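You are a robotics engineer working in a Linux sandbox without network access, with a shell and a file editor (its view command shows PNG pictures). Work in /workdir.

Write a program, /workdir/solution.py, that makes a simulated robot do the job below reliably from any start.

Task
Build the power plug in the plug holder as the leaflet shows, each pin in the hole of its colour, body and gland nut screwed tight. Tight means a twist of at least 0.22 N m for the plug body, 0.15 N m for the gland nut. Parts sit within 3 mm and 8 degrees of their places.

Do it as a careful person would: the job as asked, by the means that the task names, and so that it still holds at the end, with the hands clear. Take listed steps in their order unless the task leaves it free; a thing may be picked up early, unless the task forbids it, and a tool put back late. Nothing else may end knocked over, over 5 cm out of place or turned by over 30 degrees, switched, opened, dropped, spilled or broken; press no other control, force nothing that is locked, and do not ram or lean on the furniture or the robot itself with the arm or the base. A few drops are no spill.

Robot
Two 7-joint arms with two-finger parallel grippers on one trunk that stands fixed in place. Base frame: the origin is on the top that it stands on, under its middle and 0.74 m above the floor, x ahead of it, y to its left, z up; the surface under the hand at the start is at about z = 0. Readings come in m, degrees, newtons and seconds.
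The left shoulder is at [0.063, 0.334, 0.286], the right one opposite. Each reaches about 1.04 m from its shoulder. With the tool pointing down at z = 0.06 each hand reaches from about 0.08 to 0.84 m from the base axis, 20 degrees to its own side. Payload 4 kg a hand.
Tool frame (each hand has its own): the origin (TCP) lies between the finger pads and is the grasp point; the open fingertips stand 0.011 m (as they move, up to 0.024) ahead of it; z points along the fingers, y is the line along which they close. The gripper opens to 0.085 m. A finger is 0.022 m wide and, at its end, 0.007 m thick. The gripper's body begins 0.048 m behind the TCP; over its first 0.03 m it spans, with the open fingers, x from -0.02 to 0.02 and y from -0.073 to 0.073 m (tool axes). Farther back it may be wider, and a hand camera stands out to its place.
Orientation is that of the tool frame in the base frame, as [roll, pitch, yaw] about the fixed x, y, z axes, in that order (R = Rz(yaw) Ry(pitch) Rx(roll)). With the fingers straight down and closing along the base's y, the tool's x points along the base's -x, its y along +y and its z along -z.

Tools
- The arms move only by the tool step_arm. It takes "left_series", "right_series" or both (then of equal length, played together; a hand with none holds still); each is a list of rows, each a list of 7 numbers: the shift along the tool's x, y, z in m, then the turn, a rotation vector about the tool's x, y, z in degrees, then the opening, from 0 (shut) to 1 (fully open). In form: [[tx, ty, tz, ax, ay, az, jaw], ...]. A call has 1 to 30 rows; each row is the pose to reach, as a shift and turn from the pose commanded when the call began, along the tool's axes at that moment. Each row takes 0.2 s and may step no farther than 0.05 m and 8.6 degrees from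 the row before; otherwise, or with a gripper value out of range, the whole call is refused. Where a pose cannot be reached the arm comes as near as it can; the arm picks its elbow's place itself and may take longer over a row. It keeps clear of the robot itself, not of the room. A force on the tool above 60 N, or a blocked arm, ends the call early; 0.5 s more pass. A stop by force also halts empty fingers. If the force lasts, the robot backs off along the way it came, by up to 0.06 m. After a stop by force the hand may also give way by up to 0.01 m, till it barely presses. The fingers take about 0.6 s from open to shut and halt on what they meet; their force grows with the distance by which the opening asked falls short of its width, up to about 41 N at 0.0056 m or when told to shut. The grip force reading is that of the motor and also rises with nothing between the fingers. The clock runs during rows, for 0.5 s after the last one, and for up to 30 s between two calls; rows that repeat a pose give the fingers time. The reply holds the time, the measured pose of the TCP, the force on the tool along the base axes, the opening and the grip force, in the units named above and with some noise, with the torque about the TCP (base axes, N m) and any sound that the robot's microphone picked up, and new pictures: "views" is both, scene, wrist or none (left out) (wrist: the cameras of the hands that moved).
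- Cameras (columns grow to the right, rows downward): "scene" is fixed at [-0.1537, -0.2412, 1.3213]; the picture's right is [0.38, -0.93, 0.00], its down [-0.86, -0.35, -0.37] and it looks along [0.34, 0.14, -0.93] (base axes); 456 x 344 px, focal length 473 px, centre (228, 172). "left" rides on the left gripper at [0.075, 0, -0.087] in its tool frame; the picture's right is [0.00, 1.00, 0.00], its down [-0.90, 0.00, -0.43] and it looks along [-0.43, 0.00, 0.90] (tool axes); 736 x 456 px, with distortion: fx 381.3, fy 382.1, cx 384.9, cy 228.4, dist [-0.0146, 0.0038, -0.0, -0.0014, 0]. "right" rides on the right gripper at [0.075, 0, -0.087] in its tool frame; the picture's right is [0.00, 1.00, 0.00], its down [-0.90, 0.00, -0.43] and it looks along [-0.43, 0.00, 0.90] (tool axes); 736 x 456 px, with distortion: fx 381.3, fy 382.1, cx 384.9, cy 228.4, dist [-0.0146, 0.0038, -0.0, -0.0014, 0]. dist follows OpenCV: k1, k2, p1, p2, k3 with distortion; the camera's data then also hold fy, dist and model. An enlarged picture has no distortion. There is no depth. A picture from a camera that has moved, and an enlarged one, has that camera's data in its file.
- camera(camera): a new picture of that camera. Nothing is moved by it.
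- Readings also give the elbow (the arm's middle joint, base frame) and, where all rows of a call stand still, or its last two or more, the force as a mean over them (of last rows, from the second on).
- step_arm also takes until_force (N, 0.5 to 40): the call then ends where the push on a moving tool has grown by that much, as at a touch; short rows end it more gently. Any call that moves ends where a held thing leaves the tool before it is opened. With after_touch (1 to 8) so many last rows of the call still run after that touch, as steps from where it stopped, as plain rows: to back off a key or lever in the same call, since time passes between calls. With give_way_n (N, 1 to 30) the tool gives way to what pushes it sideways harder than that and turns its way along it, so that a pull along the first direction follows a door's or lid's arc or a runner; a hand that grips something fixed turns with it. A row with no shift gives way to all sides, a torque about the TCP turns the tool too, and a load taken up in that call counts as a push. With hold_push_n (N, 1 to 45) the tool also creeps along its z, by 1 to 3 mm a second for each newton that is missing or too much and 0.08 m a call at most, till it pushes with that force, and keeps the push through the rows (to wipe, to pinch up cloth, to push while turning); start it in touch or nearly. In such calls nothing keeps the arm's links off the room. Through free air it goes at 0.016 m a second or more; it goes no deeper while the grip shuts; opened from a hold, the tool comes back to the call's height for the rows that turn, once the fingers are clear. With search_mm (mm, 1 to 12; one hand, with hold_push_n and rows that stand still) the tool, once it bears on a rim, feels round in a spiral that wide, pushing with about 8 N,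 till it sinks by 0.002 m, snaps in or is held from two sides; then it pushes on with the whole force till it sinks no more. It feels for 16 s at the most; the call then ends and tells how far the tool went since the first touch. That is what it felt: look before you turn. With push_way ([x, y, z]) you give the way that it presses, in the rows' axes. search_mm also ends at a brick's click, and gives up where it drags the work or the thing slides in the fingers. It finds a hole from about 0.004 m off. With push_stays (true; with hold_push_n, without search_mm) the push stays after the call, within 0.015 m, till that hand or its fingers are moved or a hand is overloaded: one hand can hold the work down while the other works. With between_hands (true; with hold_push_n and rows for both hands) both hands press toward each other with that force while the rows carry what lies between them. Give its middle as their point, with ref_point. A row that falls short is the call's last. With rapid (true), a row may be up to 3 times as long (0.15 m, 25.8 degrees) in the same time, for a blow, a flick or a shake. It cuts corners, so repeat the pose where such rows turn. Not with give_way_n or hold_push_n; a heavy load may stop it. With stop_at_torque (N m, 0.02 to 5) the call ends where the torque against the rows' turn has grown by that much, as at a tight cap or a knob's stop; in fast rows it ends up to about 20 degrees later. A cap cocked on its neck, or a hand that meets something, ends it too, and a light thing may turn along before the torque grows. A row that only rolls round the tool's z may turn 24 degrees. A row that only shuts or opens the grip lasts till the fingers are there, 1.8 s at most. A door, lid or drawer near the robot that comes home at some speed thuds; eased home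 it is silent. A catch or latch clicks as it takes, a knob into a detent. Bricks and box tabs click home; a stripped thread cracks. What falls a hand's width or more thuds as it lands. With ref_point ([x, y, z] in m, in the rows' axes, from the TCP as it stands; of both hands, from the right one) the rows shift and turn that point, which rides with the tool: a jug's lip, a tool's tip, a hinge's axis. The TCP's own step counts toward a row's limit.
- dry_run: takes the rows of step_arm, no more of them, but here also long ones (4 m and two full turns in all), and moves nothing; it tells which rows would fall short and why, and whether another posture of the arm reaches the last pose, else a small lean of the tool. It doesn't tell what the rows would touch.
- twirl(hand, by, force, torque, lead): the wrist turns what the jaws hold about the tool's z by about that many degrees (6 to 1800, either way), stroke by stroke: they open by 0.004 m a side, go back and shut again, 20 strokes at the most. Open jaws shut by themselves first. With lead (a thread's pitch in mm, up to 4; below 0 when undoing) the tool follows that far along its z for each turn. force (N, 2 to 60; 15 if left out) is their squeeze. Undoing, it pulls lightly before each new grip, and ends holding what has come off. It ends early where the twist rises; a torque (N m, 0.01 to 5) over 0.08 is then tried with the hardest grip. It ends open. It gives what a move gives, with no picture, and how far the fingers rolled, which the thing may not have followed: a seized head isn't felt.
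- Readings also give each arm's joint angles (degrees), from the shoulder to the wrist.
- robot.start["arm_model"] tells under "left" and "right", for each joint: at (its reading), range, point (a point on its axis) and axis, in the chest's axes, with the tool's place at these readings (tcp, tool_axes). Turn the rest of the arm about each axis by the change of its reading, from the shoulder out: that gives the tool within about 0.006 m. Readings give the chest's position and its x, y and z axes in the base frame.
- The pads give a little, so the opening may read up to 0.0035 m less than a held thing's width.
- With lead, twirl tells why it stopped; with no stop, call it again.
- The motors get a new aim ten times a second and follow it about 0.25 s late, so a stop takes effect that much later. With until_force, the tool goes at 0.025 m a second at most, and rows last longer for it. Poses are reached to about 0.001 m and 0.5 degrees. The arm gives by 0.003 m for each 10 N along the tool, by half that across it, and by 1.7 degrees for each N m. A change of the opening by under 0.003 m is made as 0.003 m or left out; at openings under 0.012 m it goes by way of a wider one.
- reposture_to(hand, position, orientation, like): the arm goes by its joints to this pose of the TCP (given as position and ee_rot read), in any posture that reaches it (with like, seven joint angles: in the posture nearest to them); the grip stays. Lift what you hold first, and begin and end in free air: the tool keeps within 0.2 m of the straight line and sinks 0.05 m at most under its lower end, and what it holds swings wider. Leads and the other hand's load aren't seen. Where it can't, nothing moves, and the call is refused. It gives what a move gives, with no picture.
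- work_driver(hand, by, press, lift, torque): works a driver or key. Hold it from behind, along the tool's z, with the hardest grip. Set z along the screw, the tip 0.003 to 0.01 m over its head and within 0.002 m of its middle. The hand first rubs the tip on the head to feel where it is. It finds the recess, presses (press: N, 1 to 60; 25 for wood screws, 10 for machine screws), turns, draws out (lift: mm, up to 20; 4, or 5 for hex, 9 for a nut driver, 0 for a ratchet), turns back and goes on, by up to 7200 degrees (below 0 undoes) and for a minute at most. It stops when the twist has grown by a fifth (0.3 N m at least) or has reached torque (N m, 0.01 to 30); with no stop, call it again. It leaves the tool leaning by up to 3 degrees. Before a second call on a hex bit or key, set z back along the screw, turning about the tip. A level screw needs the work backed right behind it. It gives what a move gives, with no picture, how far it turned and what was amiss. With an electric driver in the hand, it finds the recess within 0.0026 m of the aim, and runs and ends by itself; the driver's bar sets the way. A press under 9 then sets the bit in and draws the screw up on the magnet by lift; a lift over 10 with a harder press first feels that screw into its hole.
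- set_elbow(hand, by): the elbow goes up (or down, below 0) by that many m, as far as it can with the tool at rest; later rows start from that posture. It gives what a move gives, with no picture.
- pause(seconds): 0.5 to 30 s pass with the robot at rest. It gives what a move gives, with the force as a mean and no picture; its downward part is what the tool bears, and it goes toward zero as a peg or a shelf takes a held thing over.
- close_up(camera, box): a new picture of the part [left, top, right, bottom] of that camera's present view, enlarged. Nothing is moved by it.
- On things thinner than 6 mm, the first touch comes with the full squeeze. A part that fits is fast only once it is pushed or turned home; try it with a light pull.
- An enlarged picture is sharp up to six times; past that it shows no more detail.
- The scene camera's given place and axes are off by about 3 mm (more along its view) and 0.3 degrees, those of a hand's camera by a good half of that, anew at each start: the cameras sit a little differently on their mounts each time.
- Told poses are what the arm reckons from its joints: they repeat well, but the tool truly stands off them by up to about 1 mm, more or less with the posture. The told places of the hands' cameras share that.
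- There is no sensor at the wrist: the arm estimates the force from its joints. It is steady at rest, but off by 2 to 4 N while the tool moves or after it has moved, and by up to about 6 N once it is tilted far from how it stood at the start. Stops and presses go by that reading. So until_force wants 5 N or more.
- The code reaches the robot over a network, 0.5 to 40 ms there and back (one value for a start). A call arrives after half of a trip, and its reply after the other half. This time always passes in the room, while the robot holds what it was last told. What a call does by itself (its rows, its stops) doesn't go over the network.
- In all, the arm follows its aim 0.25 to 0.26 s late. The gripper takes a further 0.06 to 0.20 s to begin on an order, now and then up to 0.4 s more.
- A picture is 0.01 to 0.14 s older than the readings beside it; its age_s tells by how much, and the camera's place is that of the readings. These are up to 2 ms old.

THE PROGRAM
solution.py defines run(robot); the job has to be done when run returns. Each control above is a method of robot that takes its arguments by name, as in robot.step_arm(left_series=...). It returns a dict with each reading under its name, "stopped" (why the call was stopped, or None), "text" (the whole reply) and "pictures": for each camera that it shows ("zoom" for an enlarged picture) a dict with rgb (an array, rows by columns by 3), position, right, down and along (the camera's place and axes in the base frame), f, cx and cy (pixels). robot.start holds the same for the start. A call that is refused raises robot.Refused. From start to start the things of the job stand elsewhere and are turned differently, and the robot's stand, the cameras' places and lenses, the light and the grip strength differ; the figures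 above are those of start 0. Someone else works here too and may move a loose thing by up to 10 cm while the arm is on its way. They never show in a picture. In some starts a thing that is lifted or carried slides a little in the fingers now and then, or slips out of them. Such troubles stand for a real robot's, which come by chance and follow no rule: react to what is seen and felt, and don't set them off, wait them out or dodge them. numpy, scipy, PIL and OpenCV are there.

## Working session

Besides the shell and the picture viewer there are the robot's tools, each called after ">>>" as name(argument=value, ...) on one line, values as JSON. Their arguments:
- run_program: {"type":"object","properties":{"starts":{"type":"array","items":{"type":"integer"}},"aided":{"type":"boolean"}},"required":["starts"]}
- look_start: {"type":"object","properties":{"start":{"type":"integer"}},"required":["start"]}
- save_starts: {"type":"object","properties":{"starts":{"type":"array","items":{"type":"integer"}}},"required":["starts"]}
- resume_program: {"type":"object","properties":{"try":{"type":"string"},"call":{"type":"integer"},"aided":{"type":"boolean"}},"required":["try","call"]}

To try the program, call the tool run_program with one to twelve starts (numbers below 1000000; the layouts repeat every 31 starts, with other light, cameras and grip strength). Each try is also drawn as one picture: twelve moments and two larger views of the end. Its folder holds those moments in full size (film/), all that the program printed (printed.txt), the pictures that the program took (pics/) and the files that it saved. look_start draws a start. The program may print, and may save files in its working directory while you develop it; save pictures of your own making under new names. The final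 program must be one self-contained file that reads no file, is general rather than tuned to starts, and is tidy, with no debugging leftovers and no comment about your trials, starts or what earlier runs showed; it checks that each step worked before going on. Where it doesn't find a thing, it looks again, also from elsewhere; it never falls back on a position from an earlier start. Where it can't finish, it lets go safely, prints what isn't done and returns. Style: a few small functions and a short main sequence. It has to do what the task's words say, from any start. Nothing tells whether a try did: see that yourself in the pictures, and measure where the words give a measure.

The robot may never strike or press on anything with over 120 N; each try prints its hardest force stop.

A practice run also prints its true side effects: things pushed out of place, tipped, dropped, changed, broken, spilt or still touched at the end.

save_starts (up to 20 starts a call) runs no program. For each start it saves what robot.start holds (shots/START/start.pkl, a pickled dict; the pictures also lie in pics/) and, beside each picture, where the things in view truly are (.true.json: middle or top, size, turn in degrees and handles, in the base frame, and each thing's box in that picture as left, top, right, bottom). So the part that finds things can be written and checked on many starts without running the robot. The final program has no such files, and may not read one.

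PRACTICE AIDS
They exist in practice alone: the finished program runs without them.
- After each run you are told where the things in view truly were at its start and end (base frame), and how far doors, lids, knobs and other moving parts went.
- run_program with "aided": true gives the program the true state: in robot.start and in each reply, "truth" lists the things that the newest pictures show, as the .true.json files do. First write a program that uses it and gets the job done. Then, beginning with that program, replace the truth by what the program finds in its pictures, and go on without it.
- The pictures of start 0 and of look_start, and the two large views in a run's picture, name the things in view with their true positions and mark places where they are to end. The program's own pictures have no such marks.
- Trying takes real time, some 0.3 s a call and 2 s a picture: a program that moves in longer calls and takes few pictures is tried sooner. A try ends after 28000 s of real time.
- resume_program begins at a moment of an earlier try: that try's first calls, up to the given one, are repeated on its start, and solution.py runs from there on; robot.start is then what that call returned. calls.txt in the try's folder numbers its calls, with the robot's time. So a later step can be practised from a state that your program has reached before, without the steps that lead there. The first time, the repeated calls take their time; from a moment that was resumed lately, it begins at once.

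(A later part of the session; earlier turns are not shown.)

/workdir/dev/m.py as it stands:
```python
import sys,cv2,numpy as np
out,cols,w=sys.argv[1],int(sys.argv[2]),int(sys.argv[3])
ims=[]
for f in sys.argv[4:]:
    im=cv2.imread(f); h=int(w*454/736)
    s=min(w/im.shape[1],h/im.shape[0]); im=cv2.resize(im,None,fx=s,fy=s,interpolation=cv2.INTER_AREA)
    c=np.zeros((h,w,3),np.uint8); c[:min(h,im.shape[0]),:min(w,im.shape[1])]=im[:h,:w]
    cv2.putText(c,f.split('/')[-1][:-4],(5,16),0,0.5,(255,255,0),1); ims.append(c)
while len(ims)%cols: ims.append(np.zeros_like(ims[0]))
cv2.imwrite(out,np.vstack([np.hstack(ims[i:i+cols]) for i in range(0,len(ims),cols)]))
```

```bash
cd /workdir; cat src/5_finding.py src/6_hand.py
```

```text
# ---------------------------------------------------------------- finding things on the mat

def silhouette(camera, shape, pose):
    mask = np.zeros(camera.size[::-1], np.uint8)
    for hull in shape.hulls:
        corners = np.clip(camera.pixels(carry(pose, hull)), -3000, 3000)
        cv2.fillConvexPoly(mask, cv2.convexHull(np.int32(16 * corners)), 1, shift=4)
    return mask


def match(view, thing, pose, reach=3, grain=1):
    """How well the thing's colour gives way to the mat at its silhouette, and the pose within reach where it does best.

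    Reach and grain are in mm. The score is 1 at best, 0 where the place is hidden, and below 0 where there is only mat."""
    points = carry(pose, thing.shape.hull)
    pixels, middle, reach = view.pixels(points), points.mean(0), reach // grain
    scale = view.pixel_size(middle) / grain
    if scale <= 0 or not view.shows(pixels).any() or np.ptp(pixels) * scale > 2000:
        return 0.0, pose
    size = np.int32(scale * np.ptp(pixels, axis=0)) + 14
    crop = np.array([[scale, 0, 7 - scale * pixels[:, 0].min()], [0, scale, 7 - scale * pixels[:, 1].min()], [0, 0, 1]])
    inside = silhouette(view.but(lens=crop @ view.lens, size=size), thing.shape, pose)
    depth = cv2.distanceTransform(inside, cv2.DIST_L2, 3) - cv2.distanceTransform(1 - inside, cv2.DIST_L2, 3)
    rim, surround = (depth > 1.2) & (depth < 3), (depth < -1.5) & (depth > -5)
    colour, mat = (cv2.warpAffine(view.masks[name], crop[:2] + [0, 0, reach], size + 2 * reach) for name in (thing.colour, "mat"))
    filled, free, empty = (cv2.matchTemplate(mask, np.float32(band / band.sum()), cv2.TM_CCORR)
                           for mask, band in ((colour, rim), (mat, surround), (mat * (1 - colour), rim)))
    _, score, _, shift = cv2.minMaxLoc(filled * free - 0.7 * empty)
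    return score, frame(view.at_height(view.pixels(middle) + (np.array(shift) - reach) / scale, middle[2]) - middle) @ pose


def patches(view, thing, others, bench):
    """The middle, and the doubt about it (mm), of each patch of the thing's colour that the others don't explain."""
    mask = np.uint8(view.masks[thing.colour])
    for other in others:
        mask[binary_dilation(silhouette(view, other.shape, other.pose), iterations=2)] = 0
    off_mat, size = Bench.CELL * distance_transform_edt(~bench.mat), 1000 * np.ptp(thing.shape.hull, axis=0).max()
    for left, top, width, height, area in cv2.connectedComponentsWithStats(mask)[2][1:]:
        middle = view.at_height([left + width / 2, top + height / 2], 0.015)
        scale = view.pixel_size(middle)
        extent = scale * max(width, height)
        if 0.5 * size < extent < 2.5 * size + 30 and area * scale ** 2 > 4 * size and off_mat[bench.cells(middle)] < 0.07:
            yield middle * [1, 1, 0], int(min(10 + abs(extent - size) / 2, 70))


def laid(shape):
    """The pose of a shape that lies on its side, along x."""
    return lift(shape.radius) @ turn("y", 90) @ lift(-shape.height / 2)


def rests(shape):
    """The poses in which a shape can rest on the mat at the origin."""
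    spins = [turn("z", angle) for angle in range(0, 360, 15)]
    if shape in (HOLDER, RACK):
        return spins[:12]
    return spins[:shape is not PIN] + [spin @ laid(shape) for spin in spins if shape.height > shape.radius]


def find(thing, views, bench, least=0.6):
    """The pose in which the thing shows best in one view and is not missing in another, or None."""
    found = [(least, None)]
    others = [other for other in bench.things if other is not thing and other.pose is not None]
    for view in views:
        for middle, reach in patches(view, thing, others, bench):
            guesses = [match(view, thing, frame(middle) @ rest, reach, grain=2) for rest in rests(thing.shape)]
            for score, pose in (guesses[0], best(guesses)):
                pivot = frame(carry(pose, (0, 0, thing.shape.height / 2)))
                if score > 0.15 and all(other.gap(pivot[:3, 3]) > 0.004 for other in others):
                    pose = best(match(view, thing, nudge([0, 0, 0, 0, 0, angle], pivot) @ pose, 6) for angle in np.arange(-4, 5) / 30)[1]
                    scores = [match(other, thing, pose)[0] for other in views]
                    found.append((max(scores) + min(0, *scores) + 0.04 * (tilt(pose) < 45), pose))
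    return best(found)[1]

# ---------------------------------------------------------------- a hand

@dataclass
class Way:
    """Tool poses in a straight run, the last of which a hand can travel to in the given posture."""
    hand: "Hand"
    poses: np.ndarray
    posture: np.ndarray
    cost: float


class Hand:
    CAMERA = frame((0.075, 0, -0.0873)) @ turn("zy", [90, -25.47])
    PARKED = np.radians([0, -40, 0, 50, 0, 90, 0])  # drawn back above its own base

    def __init__(self, robot, side, bench):
        self.robot, self.side, self.bench, self.reply = robot, side, bench, robot.start
        self.arm = Arm(robot.start["arm_model"][side], np.array(robot.start["chest position"]))
        self.lens = Camera(robot.start["pictures"][side], np.eye(4))
        self.aim, self.jaw = self.pose, Fingers.OPEN
        self.mount, self.mount_score = self.CAMERA, 0.3
        self.other = self.way = self.held = self.grasp = None
        self.parked, self.still, self.barred = False, False, []

    pose = property(lambda self: frame(self.reading("position")) @ turn("xyz", self.reading("ee_rot")))
    posture = property(lambda self: np.radians(self.reading("joint angles")))
    opening = property(lambda self: self.reading("opening"))
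    fingers = property(lambda self: [(Fingers(self.opening), self.pose)])

    def reading(self, name):
        return self.reply[f"{self.side}_{name}"]

    # ------------------------------------------------------------ clearance

    def balls(self, posture):
        """Balls that cover the whole arm."""
        *links, tools = self.arm.links(posture[None])
        return np.vstack([self.arm.column, *(link[0] for link in links), carry_balls(tools[0], Fingers(0.085).balls()[-16:])])

    def gaps(self, postures, balls, other, ignore=()):
        """The distances of the arm's balls, and of the tool's, from everything else."""
        upper, fore, wrist, tools = self.arm.links(postures)
        tool, arm = carry_balls(tools, balls), np.concatenate([upper[:, 2:], fore, wrist], 1)
        front = np.concatenate([wrist, tool], 1)
        own = np.minimum(ball_gap(front, self.arm.column), ball_gap(front[:, 2:], upper))
        robot = np.minimum(own, ball_gap(np.concatenate([arm, tool], 1), other))
        return np.c_[robot, self.bench.gap(arm)], self.bench.gap(tool, ignore)

    def ways(self, runs, openings, ignore=()):
        """The best way along each run of tool poses, or None where the arm can't follow it or has no room."""
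        runs, ways = np.asarray(runs), [None] * len(runs)
        balls = np.vstack([Fingers(opening).balls() for opening in openings])
        roomy = self.bench.gap(carry_balls(runs, balls), ignore).min((1, 2)) > 0
        for pose in self.barred:
            roomy &= np.abs(runs[:, 0] - pose).max((1, 2)) > 0.05
        which = np.repeat(np.flatnonzero(roomy), 5)
        if not len(which):
            return ways
        postures, costs = self.arm.guesses(runs[roomy, 0], 5), np.zeros(len(which))
        other = self.other.balls(self.PARKED)
        for step in range(runs.shape[1]):
            postures, good = self.arm.solve(runs[which, step], postures)
            arm, tool = self.gaps(postures, balls, other, ignore)
            tight = np.c_[arm, tool + np.where(balls[:, 3] < 0.01, 0.01, 0)].min(1)
            slack = np.minimum(postures - self.arm.low, self.arm.high - postures).min(1)
            costs = np.maximum(costs, 2 * np.maximum(1 - tight / 0.02, 0) + np.maximum(1 - slack / 0.15, 0))
            good &= arm.min(1) > 0.002
            which, postures, costs = which[good], postures[good], costs[good]
            if not len(which):
                return ways
        costs += 0.5 * np.abs(postures[:, 2]) + 0.04 * np.abs(postures - self.posture).sum(1)
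        for best in np.argsort(-costs):
            ways[which[best]] = Way(self, runs[which[best]], postures[best], costs[best])
        return ways

    def load(self):
        """Balls that cover the held part, in the tool frame."""
        return np.insert(carry(inv(self.grasp), self.held.shape.hull[::3]), 3, 0.003, axis=1) if self.held else np.zeros((0, 4))

    def route(self, goal):
        """Postures that lead clear of everything from here to the goal."""
        balls, other = np.vstack([Fingers(self.opening).balls(), self.load()]), self.other.balls(self.other.posture)
        ends = np.array([self.posture, goal])
        tools = self.arm.forward(ends)[2]
        raised = [self.arm.solve(lift(height) @ tools, ends)[0] for height in (0.06, 0.14, 0.25)]
        stock = self.arm.stock[:4000]
        stock = stock[self.arm.forward(stock)[2][:, 2, 3] > 0.3]
        detours = stock[np.argsort(np.linalg.norm((stock - ends[:, None]) * [3, 3, 2, 2, 1, 1, 0.5], axis=2).sum(0))[:25]]
        upright = ends * [1, 0, 1, 1, 1, 1, 1]
        routes = [[], *raised, upright[:1], upright, *([a, via, b] for via in detours for a, b in raised[:2])]
        for margin, vias in itertools.product((0.025, 0.008, 0), routes):
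            corners = [ends[0], *vias, goal]
            path = np.vstack([np.linspace(a, b, 2 + int(np.abs(b - a).max() / 0.04)) for a, b in itertools.pairwise(corners)])
            gaps = np.hstack(self.gaps(path, balls, other, [self.held]))
            leaving, arriving = np.maximum.accumulate(gaps), np.maximum.accumulate(gaps[::-1])[::-1]
            if (gaps > np.minimum(margin, np.minimum(leaving, arriving) - 0.003)).all():
                return corners
        raise Trouble(f"no clear route for the {self.side} arm")

    # ------------------------------------------------------------ moving

    def call(self, tool, **arguments):
        try:
            self.reply = getattr(self.robot, tool)(**arguments)
        except self.robot.Refused as refusal:
            raise Trouble(f"{tool} was refused: {refusal}") from None
        stopped, self.still = self.reply["stopped"], tool == "pause"
        if stopped:
            self.aim = self.pose
        if self.held and not self.held.fills(self.opening):
            part, self.held = self.held, None
            part.lose(self.pose[:3, 3])
            raise Trouble(f"the {part.name} slipped out of the fingers")
        return stopped

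    def move(self, goal, force=None, step=0.04, rest=0, **options):
        """Go straight to the goal; with a force, only till the tool meets it. Tells whether it stopped short."""
        change = inv(self.aim) @ goal
        count = int(np.clip(np.ceil(max(np.linalg.norm(change[:3, 3]) / step, np.linalg.norm(rotvec(change)) / 8)), 1, 30 - rest))
        shares = np.minimum(np.arange(1, count + rest + 1) / count, 1)
        rows = [[*(share * change[:3, 3]), *(share * rotvec(change)), self.jaw / Fingers.OPEN] for share in shares]
        self.aim = goal
        if force:
            options["until_force"] = force
        return bool(self.call("step_arm", views="none", **{f"{self.side}_series": rows}, **options))

    def grip(self, opening):
        if self.jaw != min(opening, Fingers.OPEN):
            self.jaw = min(opening, Fingers.OPEN)
            self.move(self.aim, rest=1)

    def let_go(self, opening):
        self.held = None
        self.grip(opening)

    def follow(self, corners, goal=None):
        """Go by the joints through the postures, in stages so short that the tool keeps to that path."""
        stages = np.vstack([np.linspace(a, b, 2 + int(np.abs(b - a)[:6].max() / 0.9))[1:] for a, b in itertools.pairwise(corners)])
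        tools = self.arm.forward(stages)[2]
        if goal is not None:
            tools[-1] = goal
        for posture, tool in zip(stages, tools):
            angles = Rotation.from_matrix(tool[:3, :3]).as_euler("xyz", degrees=True)
            stopped = self.call("reposture_to", hand=self.side, position=tool[:3, 3].tolist(), orientation=angles.tolist(),
                                like=np.degrees(posture).tolist())
            if stopped:
                raise Trouble(f"the {self.side} arm was stopped on its way: {stopped}")
            self.aim = tool

    def park(self):
        if not self.parked:
            self.follow(self.route(self.PARKED))
            self.parked = True

    def travel(self, way):
        """Go to the outer end of the way. A way that can't be reached is not planned again."""
        self.other.park()
        self.parked, self.way = False, way
        if not self.held:
            self.grip(Fingers.OPEN)
        try:
            self.follow(self.route(way.posture), way.poses[-1])
        except Trouble:
            self.barred.append(way.poses[0])
            raise

    # ------------------------------------------------------------ looking

    def camera(self, tool):
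        return self.lens.but(pose=tool @ self.mount)

    def settle(self):
        if not self.still:
            self.call("pause", seconds=0.5)

    def glance(self):
        """The whole picture of the hand's camera. With the fingers open, it also tells how the camera sits."""
        self.settle()
        view = View(self.robot.camera(camera=self.side)["pictures"][self.side], self.CAMERA)
        if self.opening > Fingers.OPEN - 0.001:
            score, motion = fit(view, [(Bare(Fingers(Fingers.OPEN)), np.eye(4))], view.pose, [1.5, 1.5, 2, 0.12, 0.12, 0.12])
            if score > self.mount_score:
                self.mount, self.mount_score = inv(motion) @ self.CAMERA, score
        return view.but(pose=self.pose @ self.mount)

    def look(self, shape, pose, margin=0.008):
        """An enlarged picture of a shape."""
        self.settle()
        camera = self.camera(self.pose)
        pixels, margin = camera.pixels(carry(pose, shape.hull)), 1000 * margin / camera.pixel_size(pose[:3, 3])
        corner = np.clip(pixels.min(0) - margin, 0, camera.size - 40)
        box = np.r_[corner, np.clip(pixels.max(0) + margin, corner + 40, camera.size)].astype(int).tolist()
        return View(self.robot.close_up(camera=self.side, box=box)["pictures"]["zoom"], camera.pose)
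```

```bash
cd /workdir; cat src/7_job.py; cat dev/hook.py; cat dev/build.sh
```

```text
# ---------------------------------------------------------------- the plug

@dataclass(eq=False)
class Part(Thing):
    """A part of the plug. Heights are above its own bottom."""
    width: float  # between the fingers
    hold: float  # how far down the fingers take it
    base: Thing  # what it goes onto
    seat: np.ndarray  # its pose on the base
    clear: float  # how far down there is room for the fingers once it is seated
    slack: float  # so far above its seat it has surely entered
    spins: int = 0  # in how many turns it fits; 0 for any
    thread: tuple = None  # lead (mm), travel and twist
    last_seen, fell, misses = None, False, 0

    lying = property(lambda self: 45 < tilt(self.pose) < 135)
    on_mat = property(lambda self: carry(self.pose, self.shape.hull)[:, 2].min() < 0.004)
    loose = property(lambda self: self.width + 0.016)
    place = property(lambda self: self.base.pose @ self.seat)

    def fills(self, opening):
        return 0.6 * self.width < opening < self.width + 0.005

    def lose(self, point):
        self.pose, self.last_seen, self.fell = None, point, True

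    def grasps(self, lean):
        """Tool poses with that lean that take the part as it lies."""
        if self.lying:
            spot = carry(self.pose, (0, 0, self.hold + 0.005))
            spot[2] = max(spot[2] - 0.008, 0.002)
            yaws = np.degrees(np.arctan2(self.pose[1, 2], self.pose[0, 2])) + np.array([0, 180])
        else:
            spot = carry(self.pose, (0, 0, self.hold if tilt(self.pose) < 90 else min(0.016, self.shape.height - 0.003)))
            yaws = [heading(self.pose) + yaw for yaw in range(0, 360, 15) if self.shape is not CARRIER or abs(wrap(yaw, 180)) <= 45]
        corner = frame((-0.007 * np.sign(lean), 0.0268 * (self.shape is RING), -Fingers(self.width).tip))
        return [frame(spot) @ lift(0.004 * abs(np.sin(np.radians(lean)))) @ pointing(yaw, lean) @ corner for yaw in yaws]

    def lowest(self, grasp):
        """The height of the fingertips' lowest corner on the part."""
        return carry(grasp, [(x, 0, Fingers(self.width).tip) for x in (-0.01, 0.01)])[:, 2].min()


def plug(holder):
    """The parts in the leaflet's order."""
    shell = Part("shell", SHELL, "red", 0.0587, 0.032, holder, lift(0.010), 0.024, 0.003, spins=1)
    carrier = Part("carrier", CARRIER, "light", 0.0449, 0.021, shell, lift(0.044), 0.018, 0.009, spins=1)
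    pins = [Part(f"{colour} pin", PIN, "any", 0.0108, 0.067, carrier, frame(np.r_[hole, -32.5] / 1000), 0.085, 0.038)
            for colour, hole in zip(PIN_COLOURS, HOLES)]
    body = Part("body", BODY, "light", 0.0583, 0.023, shell, lift(0.061), 0, 0.003, thread=(3, 0.006, 0.45))
    return [shell, carrier, *pins,
            Part("retainer", RETAINER, "yellow", 0.0484, 0.0025, carrier, lift(0.032), -0.01, 0.005, spins=5),
            Part("ring", RING, "yellow", 0.005, 0.003, shell, lift(0.047), 0.05, 0.055),
            body,
            Part("cage", CAGE, "light", 0.0275, 0.018, body, lift(0.064), 0.013, 0.009),
            Part("grommet", GROMMET, "black", 0.0268, 0.017, body, lift(0.072), 0.014, 0.009),
            Part("nut", NUT, "red", 0.0449, 0.012, body, lift(0.0745), 0, 0.003, thread=(2.5, 0.0065, 0.35))]


def lean_of(tool):
    return np.degrees(np.arctan2(-tool[2, 0], -tool[2, 2]))


def awkwardness(lean):
    return 0.03 * abs(lean) + 0.01 * max(lean, 0)


def cheapest(ways):
    return min(filter(None, ways), key=lambda way: way.cost, default=None)


def hooked(bearing):
    """The pose of a ring, on its seat, that hangs on the shell's neck with its high side at the bearing."""
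    return turn("z", bearing) @ frame((-0.0013, 0, 0.012)) @ turn("y", -14) @ lift(-0.004)


# ---------------------------------------------------------------- the job

class Job:
    VIEWPOINTS = [(0.28, -0.26, 180), (0.08, -0.14, 0), (0.28, 0.26, 180), (0.08, 0.14, 0), (0.16, 0.42, -60),
                  (0.3, 0, 180), (0.3, 0.42, -120), (0.16, -0.42, 60), (0.2, 0.1, 90), (0.2, -0.1, -90)]
    LEANS = (0, -15, 15, -30, 30, -45, 45, -60, 60)

    def __init__(self, robot):
        self.holder, self.rack = Thing("holder", HOLDER, "light"), Thing("rack", RACK, "light")
        self.parts, self.stack = plug(self.holder), [self.holder]
        self.bench = Bench([self.holder, self.rack, *self.parts])
        left, right = self.hands = [Hand(robot, side, self.bench) for side in ("left", "right")]
        left.other, right.other = right, left

    pieces = property(lambda self: [(thing.shape, thing.pose) for thing in self.stack])
    top = property(lambda self: max(thing.pose[2, 3] + thing.shape.height for thing in self.stack))

    def reach(self, runs, openings, ignore=(), extra=0):
        """The best way of either hand along any of the runs, each of which may cost extra."""
        ways = []
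        for hand in self.hands:
            for way, cost in zip(hand.ways(runs, openings, ignore), np.broadcast_to(extra, len(runs))):
                if way:
                    way.cost += cost + 0.2 * hand.parked
                    ways.append(way)
        if not ways:
            raise Trouble("neither hand has room there")
        return cheapest(ways)

    # ------------------------------------------------------------ finding

    def aim_camera(self, point, yaw, distance=0.5, lean=-25.47):
        """Bring a hand's camera to look at the point; straight down, with the usual lean."""
        turns, back = np.arange(-180, 180, 20), frame(-carry(Hand.CAMERA, (0, 0, distance)))
        runs = [[frame(point) @ pointing(yaw + angle, lean) @ back] for angle in turns]
        way = self.reach(runs, [Fingers.OPEN], extra=0.015 * np.abs(turns))
        way.hand.travel(way)
        return way.hand

    def search(self, things, viewpoints, first=1):
        """Look down from one viewpoint after another, the first few at least, till all things are found."""
        views = []
        for count, (x, y, yaw) in enumerate(viewpoints, 1):
            try:
                views.append(self.aim_camera((x, y, 0), yaw).glance())
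                self.bench.note(views[-1])
            except Trouble as trouble:
                print(f"No look at [{x:.2f}, {y:.2f}]: {trouble}.")
            for thing in things * (count >= first):
                if thing.pose is None:
                    thing.pose = find(thing, views, self.bench, least=0.6 if count < len(viewpoints) else 0.45)
            if all(thing.pose is not None for thing in things):
                self.bench.chart()
                return views
        raise Trouble("the " + " and the ".join(thing.name for thing in things if thing.pose is None) + " can't be found")

    def survey(self):
        """Find all things, the holder's mark, and which pin stands where in the rack."""
        for hand in self.hands:
            x, y, z = hand.aim[:3, 3]
            hand.move(frame((x - 0.1, np.clip(y, -0.36, 0.36), z + 0.1), hand.aim[:3, :3]))
        loose = sorted((part for part in self.parts if part.shape is not PIN), key=lambda part: -part.shape.height)
        views = self.search([self.holder, self.rack, *loose], self.VIEWPOINTS, first=5)
        for part in loose:
            part.last_seen = part.centre
        sides, mark = [self.holder.pose, self.holder.pose @ turn("z", 180)], circle(3, 10, x=43.3)[:, 0] / 1000
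        self.holder.pose = max(sides, key=lambda pose: sum(sample(view.masks["yellow"], view.pixels(carry(pose, mark))).sum() for view in views))
        self.read_rack()

    def read_rack(self):
        for yaw in (180, 0, 90):
            hand = self.aim_camera(self.rack.centre + [0, 0, 0.04], heading(self.rack.pose) + yaw, 0.28, lean=0)
            view = hand.look(RACK, self.rack.pose @ lift(0.03), margin=0.03)
            pieces = [(RACK, self.rack.pose), *((PIN, self.rack.pose @ socket) for socket in SOCKETS)]
            score, motion = fit(view, pieces, self.rack.pose, [4, 4, 1, 0.2, 0.2, 3], hand.fingers)
            if score > 0.3:
                self.rack.pose = motion @ self.rack.pose
                poses = [self.rack.pose @ socket for socket in SOCKETS]
                fronts = [0.0053 * (view.eye - pose[:3, 3]) / np.linalg.norm((view.eye - pose[:3, 3])[:2]) * [1, 1, 0] for pose in poses]
                sleeves = [carry(pose, np.linspace((0, 0, 0.069), (0, 0, 0.079), 9)) + front for pose, front in zip(poses, fronts)]
                pins = [part for part in self.parts if part.shape is PIN]
                for socket, colour in zip(*linear_sum_assignment(colour_costs(view, np.array(sleeves)))):
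                    pins[colour].pose = poses[socket]
                return
        raise Trouble("the pins don't show in the rack")

    def sight(self, hand, part, afresh):
        """Measure a loose part closely; afresh, also which way round it is. Tells whether it is there."""
        view, shape = hand.look(part.shape, part.pose, margin=0.012), part.shape
        poses, hiding = [part.pose], hand.fingers + [(RACK, self.rack.pose)] + self.pieces * (not part.on_mat)
        if afresh and part.fell and shape.height > shape.radius:
            poses.append(part.pose @ lift(shape.height) @ turn("x", 180))
        spread = [1, 5, 5, 8, 4, 0.01] if part.lying else [5, 5, 1, 0.3, 0.3, 8 if part.spins else 0.01]
        if part.lying and abs(part.pose[2, 1]) > 0.7:
            spread = [5, 1, 5, 4, 8, 0.01]
        score, pose = measure(view, shape, poses, spread, hiding, spins=30 if afresh and part.spins and not part.lying else 1)
        if score < 0.25 or part.on_mat and match(view, part, pose)[0] < 0.3:
            return False
        if shape is CARRIER and tilt(pose) < 45:
            costs = colour_costs(view, carry(pose, np.array([circle(6.3, 30, *hole)[:, 0] for hole in HOLES]) / 1000))
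            pose = pose @ turn("z", 72 * np.argmin([np.trace(np.roll(costs, -step, 0)) for step in range(5)]))
        part.pose = pose
        return True

    def sight_stack(self, hand, hiding=()):
        """Measure the holder with all that is in it."""
        view = hand.look(HOLDER, self.holder.pose @ np.diag([0.8, 0.8, self.top / HOLDER.height, 1]), margin=0.004)
        score, motion = fit(view, self.pieces, self.holder.pose, [3, 3, 1, 0.2, 0.2, 2], [*hand.fingers, *hiding])
        if score < 0.25:
            hand.barred.append(hand.way.poses[0])
            raise Trouble("the plug doesn't show in the holder")
        for thing in self.stack:
            thing.pose = motion @ thing.pose
        return view, motion

    # ------------------------------------------------------------ planning

    def placings(self, hand, part, grasps):
        """For each grasp, the best way to seat the part: from beside the plug, where the camera sees both, over it and down."""
        spins = [turn("z", angle) for angle in range(0, 360, 360 // part.spins if part.spins else 15)]
        top, runs = np.r_[self.holder.pose[:2, 3], self.top], []
        for grasp, spin in itertools.product(grasps, spins):
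            seated = part.place @ spin @ grasp
            above = lift(self.rise(part, grasp)) @ seated
            aside = top - hand.camera(above).at_height(hand.lens.size * [0.52, 0.27], self.top)
            runs.append([lift(max(0, part.clear - part.lowest(grasp))) @ seated, above, frame(aside / 2) @ above, frame(aside) @ above])
        ways = hand.ways(runs, [part.width, Fingers.OPEN], [*self.stack, part])
        return [cheapest(ways[start:start + len(spins)]) for start in range(0, len(ways), len(spins))]

    def rise(self, part, grasp):
        """How far above its seat the part is clear of the plug, and the fingers are clear of the seated part."""
        return 0.012 + max(self.top - part.place[2, 3], part.shape.height - part.lowest(grasp))

    def seatable(self, part, grasp):
        return abs(lean_of(grasp)) < 65 and part.clear - part.lowest(grasp) < part.slack - 0.001

    def settings(self, hand, part, grasp):
        """The best way to set the part down where both hands have room for it: upright if the grasp allows it."""
        spots = self.bench.GRID[::4, ::4][self.bench.mat[::4, ::4]]
        room = self.bench.gap(np.insert(spots + [0, 0, 0.06], 3, 0, axis=1), [part]) > 0.0599
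        for thing in self.bench.things:
            if thing.pose is not None:
                room &= thing.gap(spots) > 0.075
        spots = spots[room]
        far = sum(np.abs(np.linalg.norm(spots - each.arm.base, axis=1) - 0.42) for each in (hand, *self.hands))
        square = turn("z", 90 - np.degrees(np.arctan2(grasp[1, 1], grasp[0, 1])))
        poses = [np.eye(4)] * (part.shape is not PIN) + [laid(part.shape), laid(part.shape) @ turn("z", 180)]
        for pose in poses:
            tool = pose @ square @ grasp
            runs = [[lift(height) @ frame(spot) @ turn("z", yaw) @ tool for height in (0.002, 0.04, 0.1)]
                    for spot in spots[np.argsort(far)[:5]] for yaw in range(0, 360, 30)]
            way = abs(lean_of(tool)) < 65 and cheapest(hand.ways(runs, [part.width, part.loose], [part]))
            if way:
                way.cost += 2 * (tilt(pose) > 45)
                return way
        return None

    def pickings(self, hand, part, lean):
        """The ways to take the part with that lean, the best first."""
        top, runs = carry(part.pose, part.shape.hull)[:, 2].max(), []
        for tool in part.grasps(lean):
            near = lift(top + 0.02 - carry(tool, (0, 0, Fingers(part.width).tip))[2]) @ tool
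            runs.append([tool, lift(0.015) @ tool, near, near @ lift(-0.07)])
        ignore = [part] if part.on_mat else [part, *self.stack]
        return sorted(filter(None, hand.ways(runs, [part.width, part.loose], ignore)), key=lambda way: way.cost)

    def plan(self, part):
        """The best way to take the part so that it can be seated, or else so that it can be set down in a better place."""
        plans, ways = [], []
        for lean, hand in itertools.product(self.LEANS, self.hands):
            if plans and min(cost for cost, _ in plans) < awkwardness(lean) + 1.2 and not part.lying:
                break
            picks = self.pickings(hand, part, lean)[:None if part.spins else 2]
            ways += [(way.cost + awkwardness(lean), way) for way in picks[:2]]
            picks = [way for way in picks if self.seatable(part, inv(part.pose) @ way.poses[0]) and not (part.spins and part.lying)]
            for pick, placing in zip(picks, self.placings(hand, part, [inv(part.pose) @ way.poses[0] for way in picks]) if picks else ()):
                if placing:
                    cost = pick.cost + placing.cost + 0.2 * hand.parked + awkwardness(lean) / 2 + awkwardness(lean_of(placing.poses[0]))
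                    plans.append((cost, pick))
        for cost, pick in sorted(ways, key=lambda way: way[0])[:10] if not plans else ():
            setting = self.settings(pick.hand, part, inv(part.pose) @ pick.poses[0])
            if setting:
                plans.append((cost + setting.cost, pick))
        if not plans:
            raise Trouble(f"there is no room to take the {part.name}")
        return min(plans, key=lambda plan: plan[0])[1]

    # ------------------------------------------------------------ handling

    def pick(self, part):
        """Look at the part from far and from near. If it lies as planned, take it."""
        way, planned = self.plan(part), part.pose
        hand, (_, _, near, far) = way.hand, way.poses
        hand.travel(way)
        for pose in (far, near):
            if pose is near:
                hand.move(near)
            there = self.sight(hand, part, afresh=pose is far)
            if there and part.spins > 1:
                part.pose = part.pose @ turn("z", -72 * round(heading(inv(planned) @ part.pose) / 72))
            change = inv(planned) @ part.pose
            if not there or np.linalg.norm(change[:3, 3]) > 0.006 or np.linalg.norm(rotvec(change)) > 8:
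                if pose is near:
                    hand.move(far)
                if not there:
                    part.lose(part.centre)
                return
        tool, near, far = (part.pose @ inv(planned) @ pose for pose in (way.poses[0], near, far))
        hand.jaw = part.loose
        hand.move(near, rest=2)
        hand.move(tool, force=10, step=0.005)
        if np.linalg.norm((hand.pose - tool)[:3, 3]) < 0.003:
            hand.grip(0)
            if part.fills(hand.opening):
                hand.held, hand.grasp, part.upset = part, inv(part.pose) @ hand.pose, part.lying
            else:
                hand.grip(part.loose)
        hand.move(near, step=0.02)
        hand.move(far)
        if not hand.held:
            raise Trouble(f"the fingers missed the {part.name}")

    def sight_held(self, hand, part):
        """Measure how the part sits in the fingers."""
        pose = hand.pose @ inv(hand.grasp)
        view, hiding = hand.look(part.shape, pose), hand.fingers + self.pieces
        pivot = frame(carry(hand.pose, (0, 0, Fingers(part.width).tip - 0.008)), hand.pose[:3, :3])
        for spread in ([1.5, 0.5, 1.5, 0.3, 2, 2 if part.spins else 0.3], [4, 1, 4, 1, 10, 4 if part.spins else 1]):
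            score, motion = fit(view, [(part.shape, pose)], pivot, spread, hiding)
            if score > 0.3:
                hand.grasp = inv(motion @ pose) @ hand.pose
                return motion @ pose
        raise Trouble(f"the {part.name} doesn't show in the fingers")

    def insert(self, hand, part, way):
        """Measure the held part and its place, lower it in, and let go if it has entered."""
        hand.travel(way)
        held = self.sight_held(hand, part)
        view, _ = self.sight_stack(hand, [(part.shape, held)])
        hiding = [piece for piece in self.pieces if piece[1] is not part.base.pose] + hand.fingers + [(part.shape, held)]
        score, pose = measure(view, part.base.shape, [part.base.pose], [0.5, 0.5, 0.2, 0.05, 0.05, 2], hiding)
        place = (pose if score > 0.3 else part.base.pose) @ part.seat
        spin = heading(inv(place) @ held)
        seated = place @ turn("z", spin - wrap(spin, 360 / part.spins) if part.spins else spin) @ hand.grasp
        above = lift(self.rise(part, hand.grasp)) @ seated
        hand.move(above, step=0.02)
        hand.move(lift(max(-0.003, part.clear - part.lowest(hand.grasp))) @ seated, force=10, step=0.003)
        if (hand.pose - seated)[2, 3] < part.slack:
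            hand.let_go(part.loose)
            part.pose = place
            hand.jaw = Fingers.OPEN
        hand.move(above, step=0.02)
        hand.move(way.poses[-1])
        if hand.held:
            raise Trouble(f"the {part.name} didn't go in")

    def set_down(self, hand, part):
        way = self.settings(hand, part, hand.grasp)
        if not way:
            raise Trouble(f"there is no room to set the {part.name} down")
        hand.travel(way)
        hand.move(way.poses[1])
        hand.move(lift(-0.005) @ way.poses[0], force=8, step=0.003)
        part.pose = way.poses[0] @ inv(hand.grasp) @ lift(0)
        part.pose[2, 3] -= 0.002
        hand.let_go(part.loose)
        hand.move(way.poses[2], step=0.02)

    def check(self, hand, part, place):
        """Measure a part that is on the plug. Tells whether it sits in its place."""
        self.sight_stack(hand, [(part.shape, place)])
        place = part.base.pose @ part.seat
        view = hand.look(part.shape, place @ lift(0.005), margin=0.012)
        if part.shape is RING:
            poses, spread = [place @ hooked(bearing) for bearing in range(0, 360, 45)], [0.7, 0.7, 2, 4, 4, 0.01]
        else:
            poses, spread = [place @ lift(height) for height in (0.008, 0.018)], [1, 1, 3, 1, 1, 3 if part.spins else 0.01]
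        seated, raised = (measure(view, part.shape, some, spread, hand.fingers + self.pieces) for some in ([place], poses))
        score, part.pose = best([(seated[0] + 0.03, seated[1]), raised])
        if score < 0.2:
            part.lose(place[:3, 3])
            raise Trouble(f"the {part.name} doesn't show on the plug")
        change = inv(place) @ part.pose
        return abs(change[2, 3]) < 0.0025 and tilt(change) < 4

    def over_stack(self, runs, openings, part):
        """Bring a hand over the plug along the best of the runs. Gives the hand, and the run as measured from there."""
        way = self.reach(runs, openings, [*self.stack, part])
        way.hand.travel(way)
        motion = self.sight_stack(way.hand, [(part.shape, part.pose)])[1]
        return way.hand, motion @ way.poses

    def unhook(self, ring):
        """Push the low side of a ring that hangs on the shell's neck inwards, so that it drops onto the shoulder."""
        low = np.degrees(np.arctan2(ring.pose[1, 2], ring.pose[0, 2]))
        tip = Fingers(Fingers.OPEN).tip
        runs = [[frame(ring.place[:3, 3]) @ turn("z", low) @ frame((inwards, 0, height + tip)) @ pointing(yaw, 0)
                 for inwards, height in ((-0.0142, 0.0005), (0, 0.0005), (0, 0.08))] for yaw in (-90, 90)]
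        hand, (pushed, straddling, above) = self.over_stack(runs, [Fingers.OPEN], ring)
        if not hand.move(straddling, force=10, step=0.005):
            hand.move(pushed, step=0.003)
            hand.move(straddling)
        hand.move(above)
        return hand

    def screw(self, part):
        """Turn the part home, a third of a turn at a time so that the hand's camera stays clear."""
        lead, travel, twist = part.thread
        grip = frame(part.pose[:3, 3]) @ lift(part.hold + Fingers(part.width).tip)
        runs = [[*(grip @ pointing(yaw - angle, 0) for angle in (135, 90, 45, -15, 0)), lift(part.shape.height + 0.01) @ grip @ pointing(yaw, 0)]
                for yaw in range(0, 360, 15)]
        hand, (*_, start, above) = self.over_stack(runs, [part.width, part.loose], part)
        hand.jaw = part.loose
        hand.move(start, force=10, step=0.005)
        for _ in range(16):
            stopped = hand.call("twirl", hand=hand.side, by=120, force=20, torque=twist, lead=lead)
            hand.aim, tight = hand.pose, "rose to the torque" in (stopped or "")
            hand.move(frame((*start[:2, 3], hand.pose[2, 3]), start[:3, :3]))
            if tight:
                break
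        hand.jaw = Fingers.OPEN
        hand.move(above)
        return hand, tight

    def build_in(self, part):
        """Take whichever step the part needs next, till it is in its place."""
        for _ in range(16):
            try:
                hand = next((hand for hand in self.hands if hand.held), None)
                if hand:
                    way = part.misses < 3 and self.seatable(part, hand.grasp) and not (part.spins and part.upset)
                    way = way and self.placings(hand, part, [hand.grasp])[0]
                    if not way:
                        part.misses = 0
                        self.set_down(hand, part)
                        continue
                    part.misses += 1
                    self.insert(hand, part, way)
                    seated = self.check(hand, part, part.place)
                    for _ in range(4):
                        if not seated and part.shape is RING:
                            seated = self.check(self.unhook(part), part, part.place)
                    if not seated:
                        raise Trouble(f"the {part.name} doesn't sit in its place")
                    if part.thread:
                        hand, tight = self.screw(part)
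                        part.seat = part.seat @ lift(-part.thread[1])
                        if not (self.check(hand, part, part.place) and tight):
                            print(f"The {part.name} is not tight.")
                    self.stack.append(part)
                    return
                elif part.pose is None:
                    self.search([part], [(*part.last_seen[:2], 180), *self.VIEWPOINTS])
                else:
                    self.pick(part)
            except Trouble as trouble:
                print(f"Trying again: {trouble}.")
        raise Trouble(f"the {part.name} could not be built in")

    def withdraw(self):
        for hand in self.hands:
            try:
                if hand.held:
                    self.set_down(hand, hand.held)
                hand.park()
            except Trouble as trouble:
                print(f"The {hand.side} hand stays where it is: {trouble}.")


def run(robot):
    job = Job(robot)
    try:
        job.survey()
        for part in job.parts:
            job.build_in(part)
    except Trouble as trouble:
        print(f"Not done: {', '.join(part.name for part in job.parts if part not in job.stack)}, because {trouble}.")
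    job.withdraw()


# ======== development hooks
import time as _time, traceback as _tb, pickle as _pk
np.set_printoptions(suppress=True, linewidth=220, precision=2)
_LOG = open("log.txt", "w"); _S = dict(t=0, n=0, calls=0, tag="", truth={}, depth=0)
def _log(*a): _LOG.write(f"{_S['t']:6.1f} #{_S['calls']:<3} " + " ".join(str(x) for x in a) + "\n"); _LOG.flush()
def _six(p): return np.r_[p[:3, 3] * 1000, rotvec(p)].round(1)
_print = print
def print(*a): _log("PRINT", *a); _print(*a)
class _Spy:
    def __init__(s, r): s.r = r; s.start = r.start; s.Refused = r.Refused
    def __getattr__(s, name):
        def f(**k):
            o = getattr(s.r, name)(**k); _S["calls"] += 1; _S["t"] = o.get("time", _S["t"])
            tr = o.get("truth") or []
            for t in (tr["things"] if isinstance(tr, dict) else tr): _S["truth"][t["name"]] = t
            h = k.get("hand") or ("left" if "left_series" in k else "right")
            if o.get("stopped") or name == "twirl": _log("  ", name, "STOP", (o["stopped"] or "")[:130], np.array(o[h + "_ft_force"]), "z", o[h + "_position"][2], [l for l in o["text"].split("\n") if "rolled" in l or "strokes" in l])
            for l in o.get("text", "").split("\n"):
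                if l.startswith("sound"): _log("  ", l)
            return o
        return f
def _true(name):
    key = name.replace(" pin", " contact pin")
    t = [t for n, t in _S["truth"].items() if n.endswith(key)]
    return f"true {np.array(t[0]['centre']) * 1000} yaw {wrap(t[0]['yaw'] - 90):.0f} tilt {t[0]['tilt']}" if t else ""
_fit = fit
def fit(view, pieces, pivot, spread, hiding=(), tries=(np.zeros(6),)):
    score, motion = _fit(view, pieces, pivot, spread, hiding, tries)
    _S.setdefault("fits", []).append((score, view, [(s, motion @ p) for s, p in pieces], hiding, _six(inv(pivot) @ motion @ pivot)))
    return score, motion
def _draw(name):
    fits = _S.pop("fits", []); out = []
    for view in {id(f[1]): f[1] for f in fits}.values():
        mine = [f for f in fits if f[1] is view]; f = max(mine, key=lambda f: f[0])
        im = view.rgb[:, :, ::-1].copy()
        for u in view.pixels(visible_edges(view, f[2], f[3]).mean(1)): cv2.circle(im, tuple(np.int32(u * 8)), 6, (255, 255, 0), -1, cv2.LINE_AA, 3)
        _S["n"] += 1; cv2.imwrite(f"o{_S['n']:03d}_{name.replace(' ', '_')}.jpg", im[::-1, ::-1], [1, 85])
        out.append(f"o{_S['n']} {[round(float(m[0]), 2) for m in mine]} {f[4]}")
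    return " | ".join(out)
def _wrap(cls, name, tell):
    old = getattr(cls, name)
    def new(self, *a, **k):
        t0 = _time.process_time()
        try: r = old(self, *a, **k)
        except Trouble as e:
            _log(name, "TROUBLE", e, _draw(name)); raise
        _log(name, *tell(self, r, *a), f"[{_time.process_time() - t0:.1f}s]"); return r
    setattr(cls, name, new)
def _way(w): return f"{w.hand.side} lean {lean_of(w.poses[0]):.0f} yaw {np.degrees(np.arctan2(w.poses[0][1,1], w.poses[0][0,1])) - 90:.0f} cost {w.cost:.2f} at {w.poses[0][:3,3]*1000}"
_wrap(Job, "search", lambda j, r, things, *a: [len(r), *(f"{t.name} {(t.centre*1000).round()} tilt {tilt(t.pose):.0f};" for t in things), _draw("glance")[:0], [(h.mount[:3,3]*1000-[75,0,-87.3]).round(1).tolist() for h in j.hands]])
_wrap(Job, "read_rack", lambda j, r: [_draw("rack"), [(p.name[:5], round(p.pose[1, 3] * 1000)) for p in j.parts if p.shape is PIN]])
_wrap(Job, "plan", lambda j, w, p: [p.name, _way(w)])
_wrap(Job, "sight", lambda j, r, h, p, *a: [p.name, r, _draw("sight_" + p.name), (p.centre * 1000).round(1), f"yaw {heading(p.pose):.1f} tilt {tilt(p.pose):.0f}", _true(p.name)])
_wrap(Job, "sight_held", lambda j, r, h, p: [p.name, _draw("held_" + p.name), _way(h.way), h.opening])
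_wrap(Job, "sight_stack", lambda j, r, *a: [_draw("stack")])
_wrap(Job, "check", lambda j, r, h, p, *a: [p.name, r, _draw("check_" + p.name), _six(inv(p.place) @ p.pose), _true(p.name)])
for _n in ("insert", "set_down", "unhook", "screw"): _wrap(Job, _n, lambda j, r, *a, _n=_n: [_draw(_n)])
_let_go = Hand.let_go
def _lg(h, o): _log("   let_go", h.held.name, "part at", _six(inv(h.held.place) @ h.pose @ inv(h.grasp)), np.array(h.reading("ft_force"))); _let_go(h, o)
Hand.let_go = _lg
_run = run
def run(robot):
    try: _run(_Spy(robot))
    except Exception: _log(_tb.format_exc()); raise
    _log("END", _time.process_time())
cd /workdir; cat src/[1-6]*.py > dev/core.py
if [ -f src/7_job.py ]; then cat src/[1-7]*.py > dev/full.py; cat dev/full.py "$@" > solution.py; python3 -c "import solution"; fi
```

```bash
cd /workdir; ls runs/035_start0 runs/035_start0/*/ | head -80; cat runs/035_start0/calls.txt | cut -c1-200 | sed -n 24,62p; python3 dev/m.py dev/a.png 4 400 runs/035_start0/o00[6-9]*.jpg runs/035_start0/o01[0148]*.jpg
```

```text
runs/035_start0:
calls.txt
film
film.png
log.txt
o001_glance.jpg
o002_glance.jpg
o003_glance.jpg
o004_glance.jpg
o005_rack.jpg
o006_sight_shell.jpg
o007_sight_shell.jpg
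o008_held_shell.jpg
o009_stack.jpg
o010_insert.jpg
o011_held_shell.jpg
o012_stack.jpg
o013_insert.jpg
o014_held_shell.jpg
o015_stack.jpg
o016_insert.jpg
o017_glance.jpg
o018_sight_shell.jpg
pics
printed.txt
solution.py

runs/035_start0/film/:
00_0s.png
01_23s.png
02_35s.png
03_50s.png
04_79s.png
05_91s.png
06_99s.png
07_119s.png
08_133s.png
09_150s.png
10_160s.png
11_205s.png

runs/035_start0/pics/:
000_left.json
000_left.png
000_right.json
000_right.png
000_scene.json
000_scene.png
009_left.json
009_left.png
013_left.json
013_left.png
021_right.json
021_right.png
025_right.json
025_right.png
032_zoom.json
032_zoom.png
036_zoom.json
036_zoom.png
039_zoom.json
039_zoom.png
049_zoom.json
049_zoom.png
050_zoom.json
050_zoom.png
058_zoom.json
058_zoom.png
059_zoom.json
059_zoom.png
070_zoom.json
070_zoom.png
071_zoom.json
071_zoom.png
082_right.json
082_right.png
091_zoom.json
091_zoom.png
24 91.0 s reposture_to
25 92.0 s pause
26 92.0 s close_up
27 93.6 s step_arm
28 94.6 s pause
29 94.7 s close_up
30 96.0 s step_arm
31 98.7 s step_arm
32 100.7 s step_arm
33 101.9 s step_arm
34 103.0 s step_arm
35 112.5 s reposture_to
36 113.5 s pause
37 113.6 s close_up
38 113.7 s close_up
39 115.0 s step_arm
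40 117.8 s step_arm
41 118.7 s step_arm
42 119.6 s step_arm
43 120.5 s reposture_to
44 121.6 s pause
45 121.6 s close_up
46 121.8 s close_up
47 123.1 s step_arm
48 125.8 s step_arm
49 126.7 s step_arm
50 127.7 s step_arm
51 128.9 s reposture_to
52 130.9 s reposture_to
53 132.2 s reposture_to
54 133.3 s pause
55 133.3 s close_up
56 133.5 s close_up
57 134.7 s step_arm
58 137.5 s step_arm
59 138.5 s step_arm
60 139.4 s step_arm
61 140.4 s reposture_to
62 142.0 s step_arm
```

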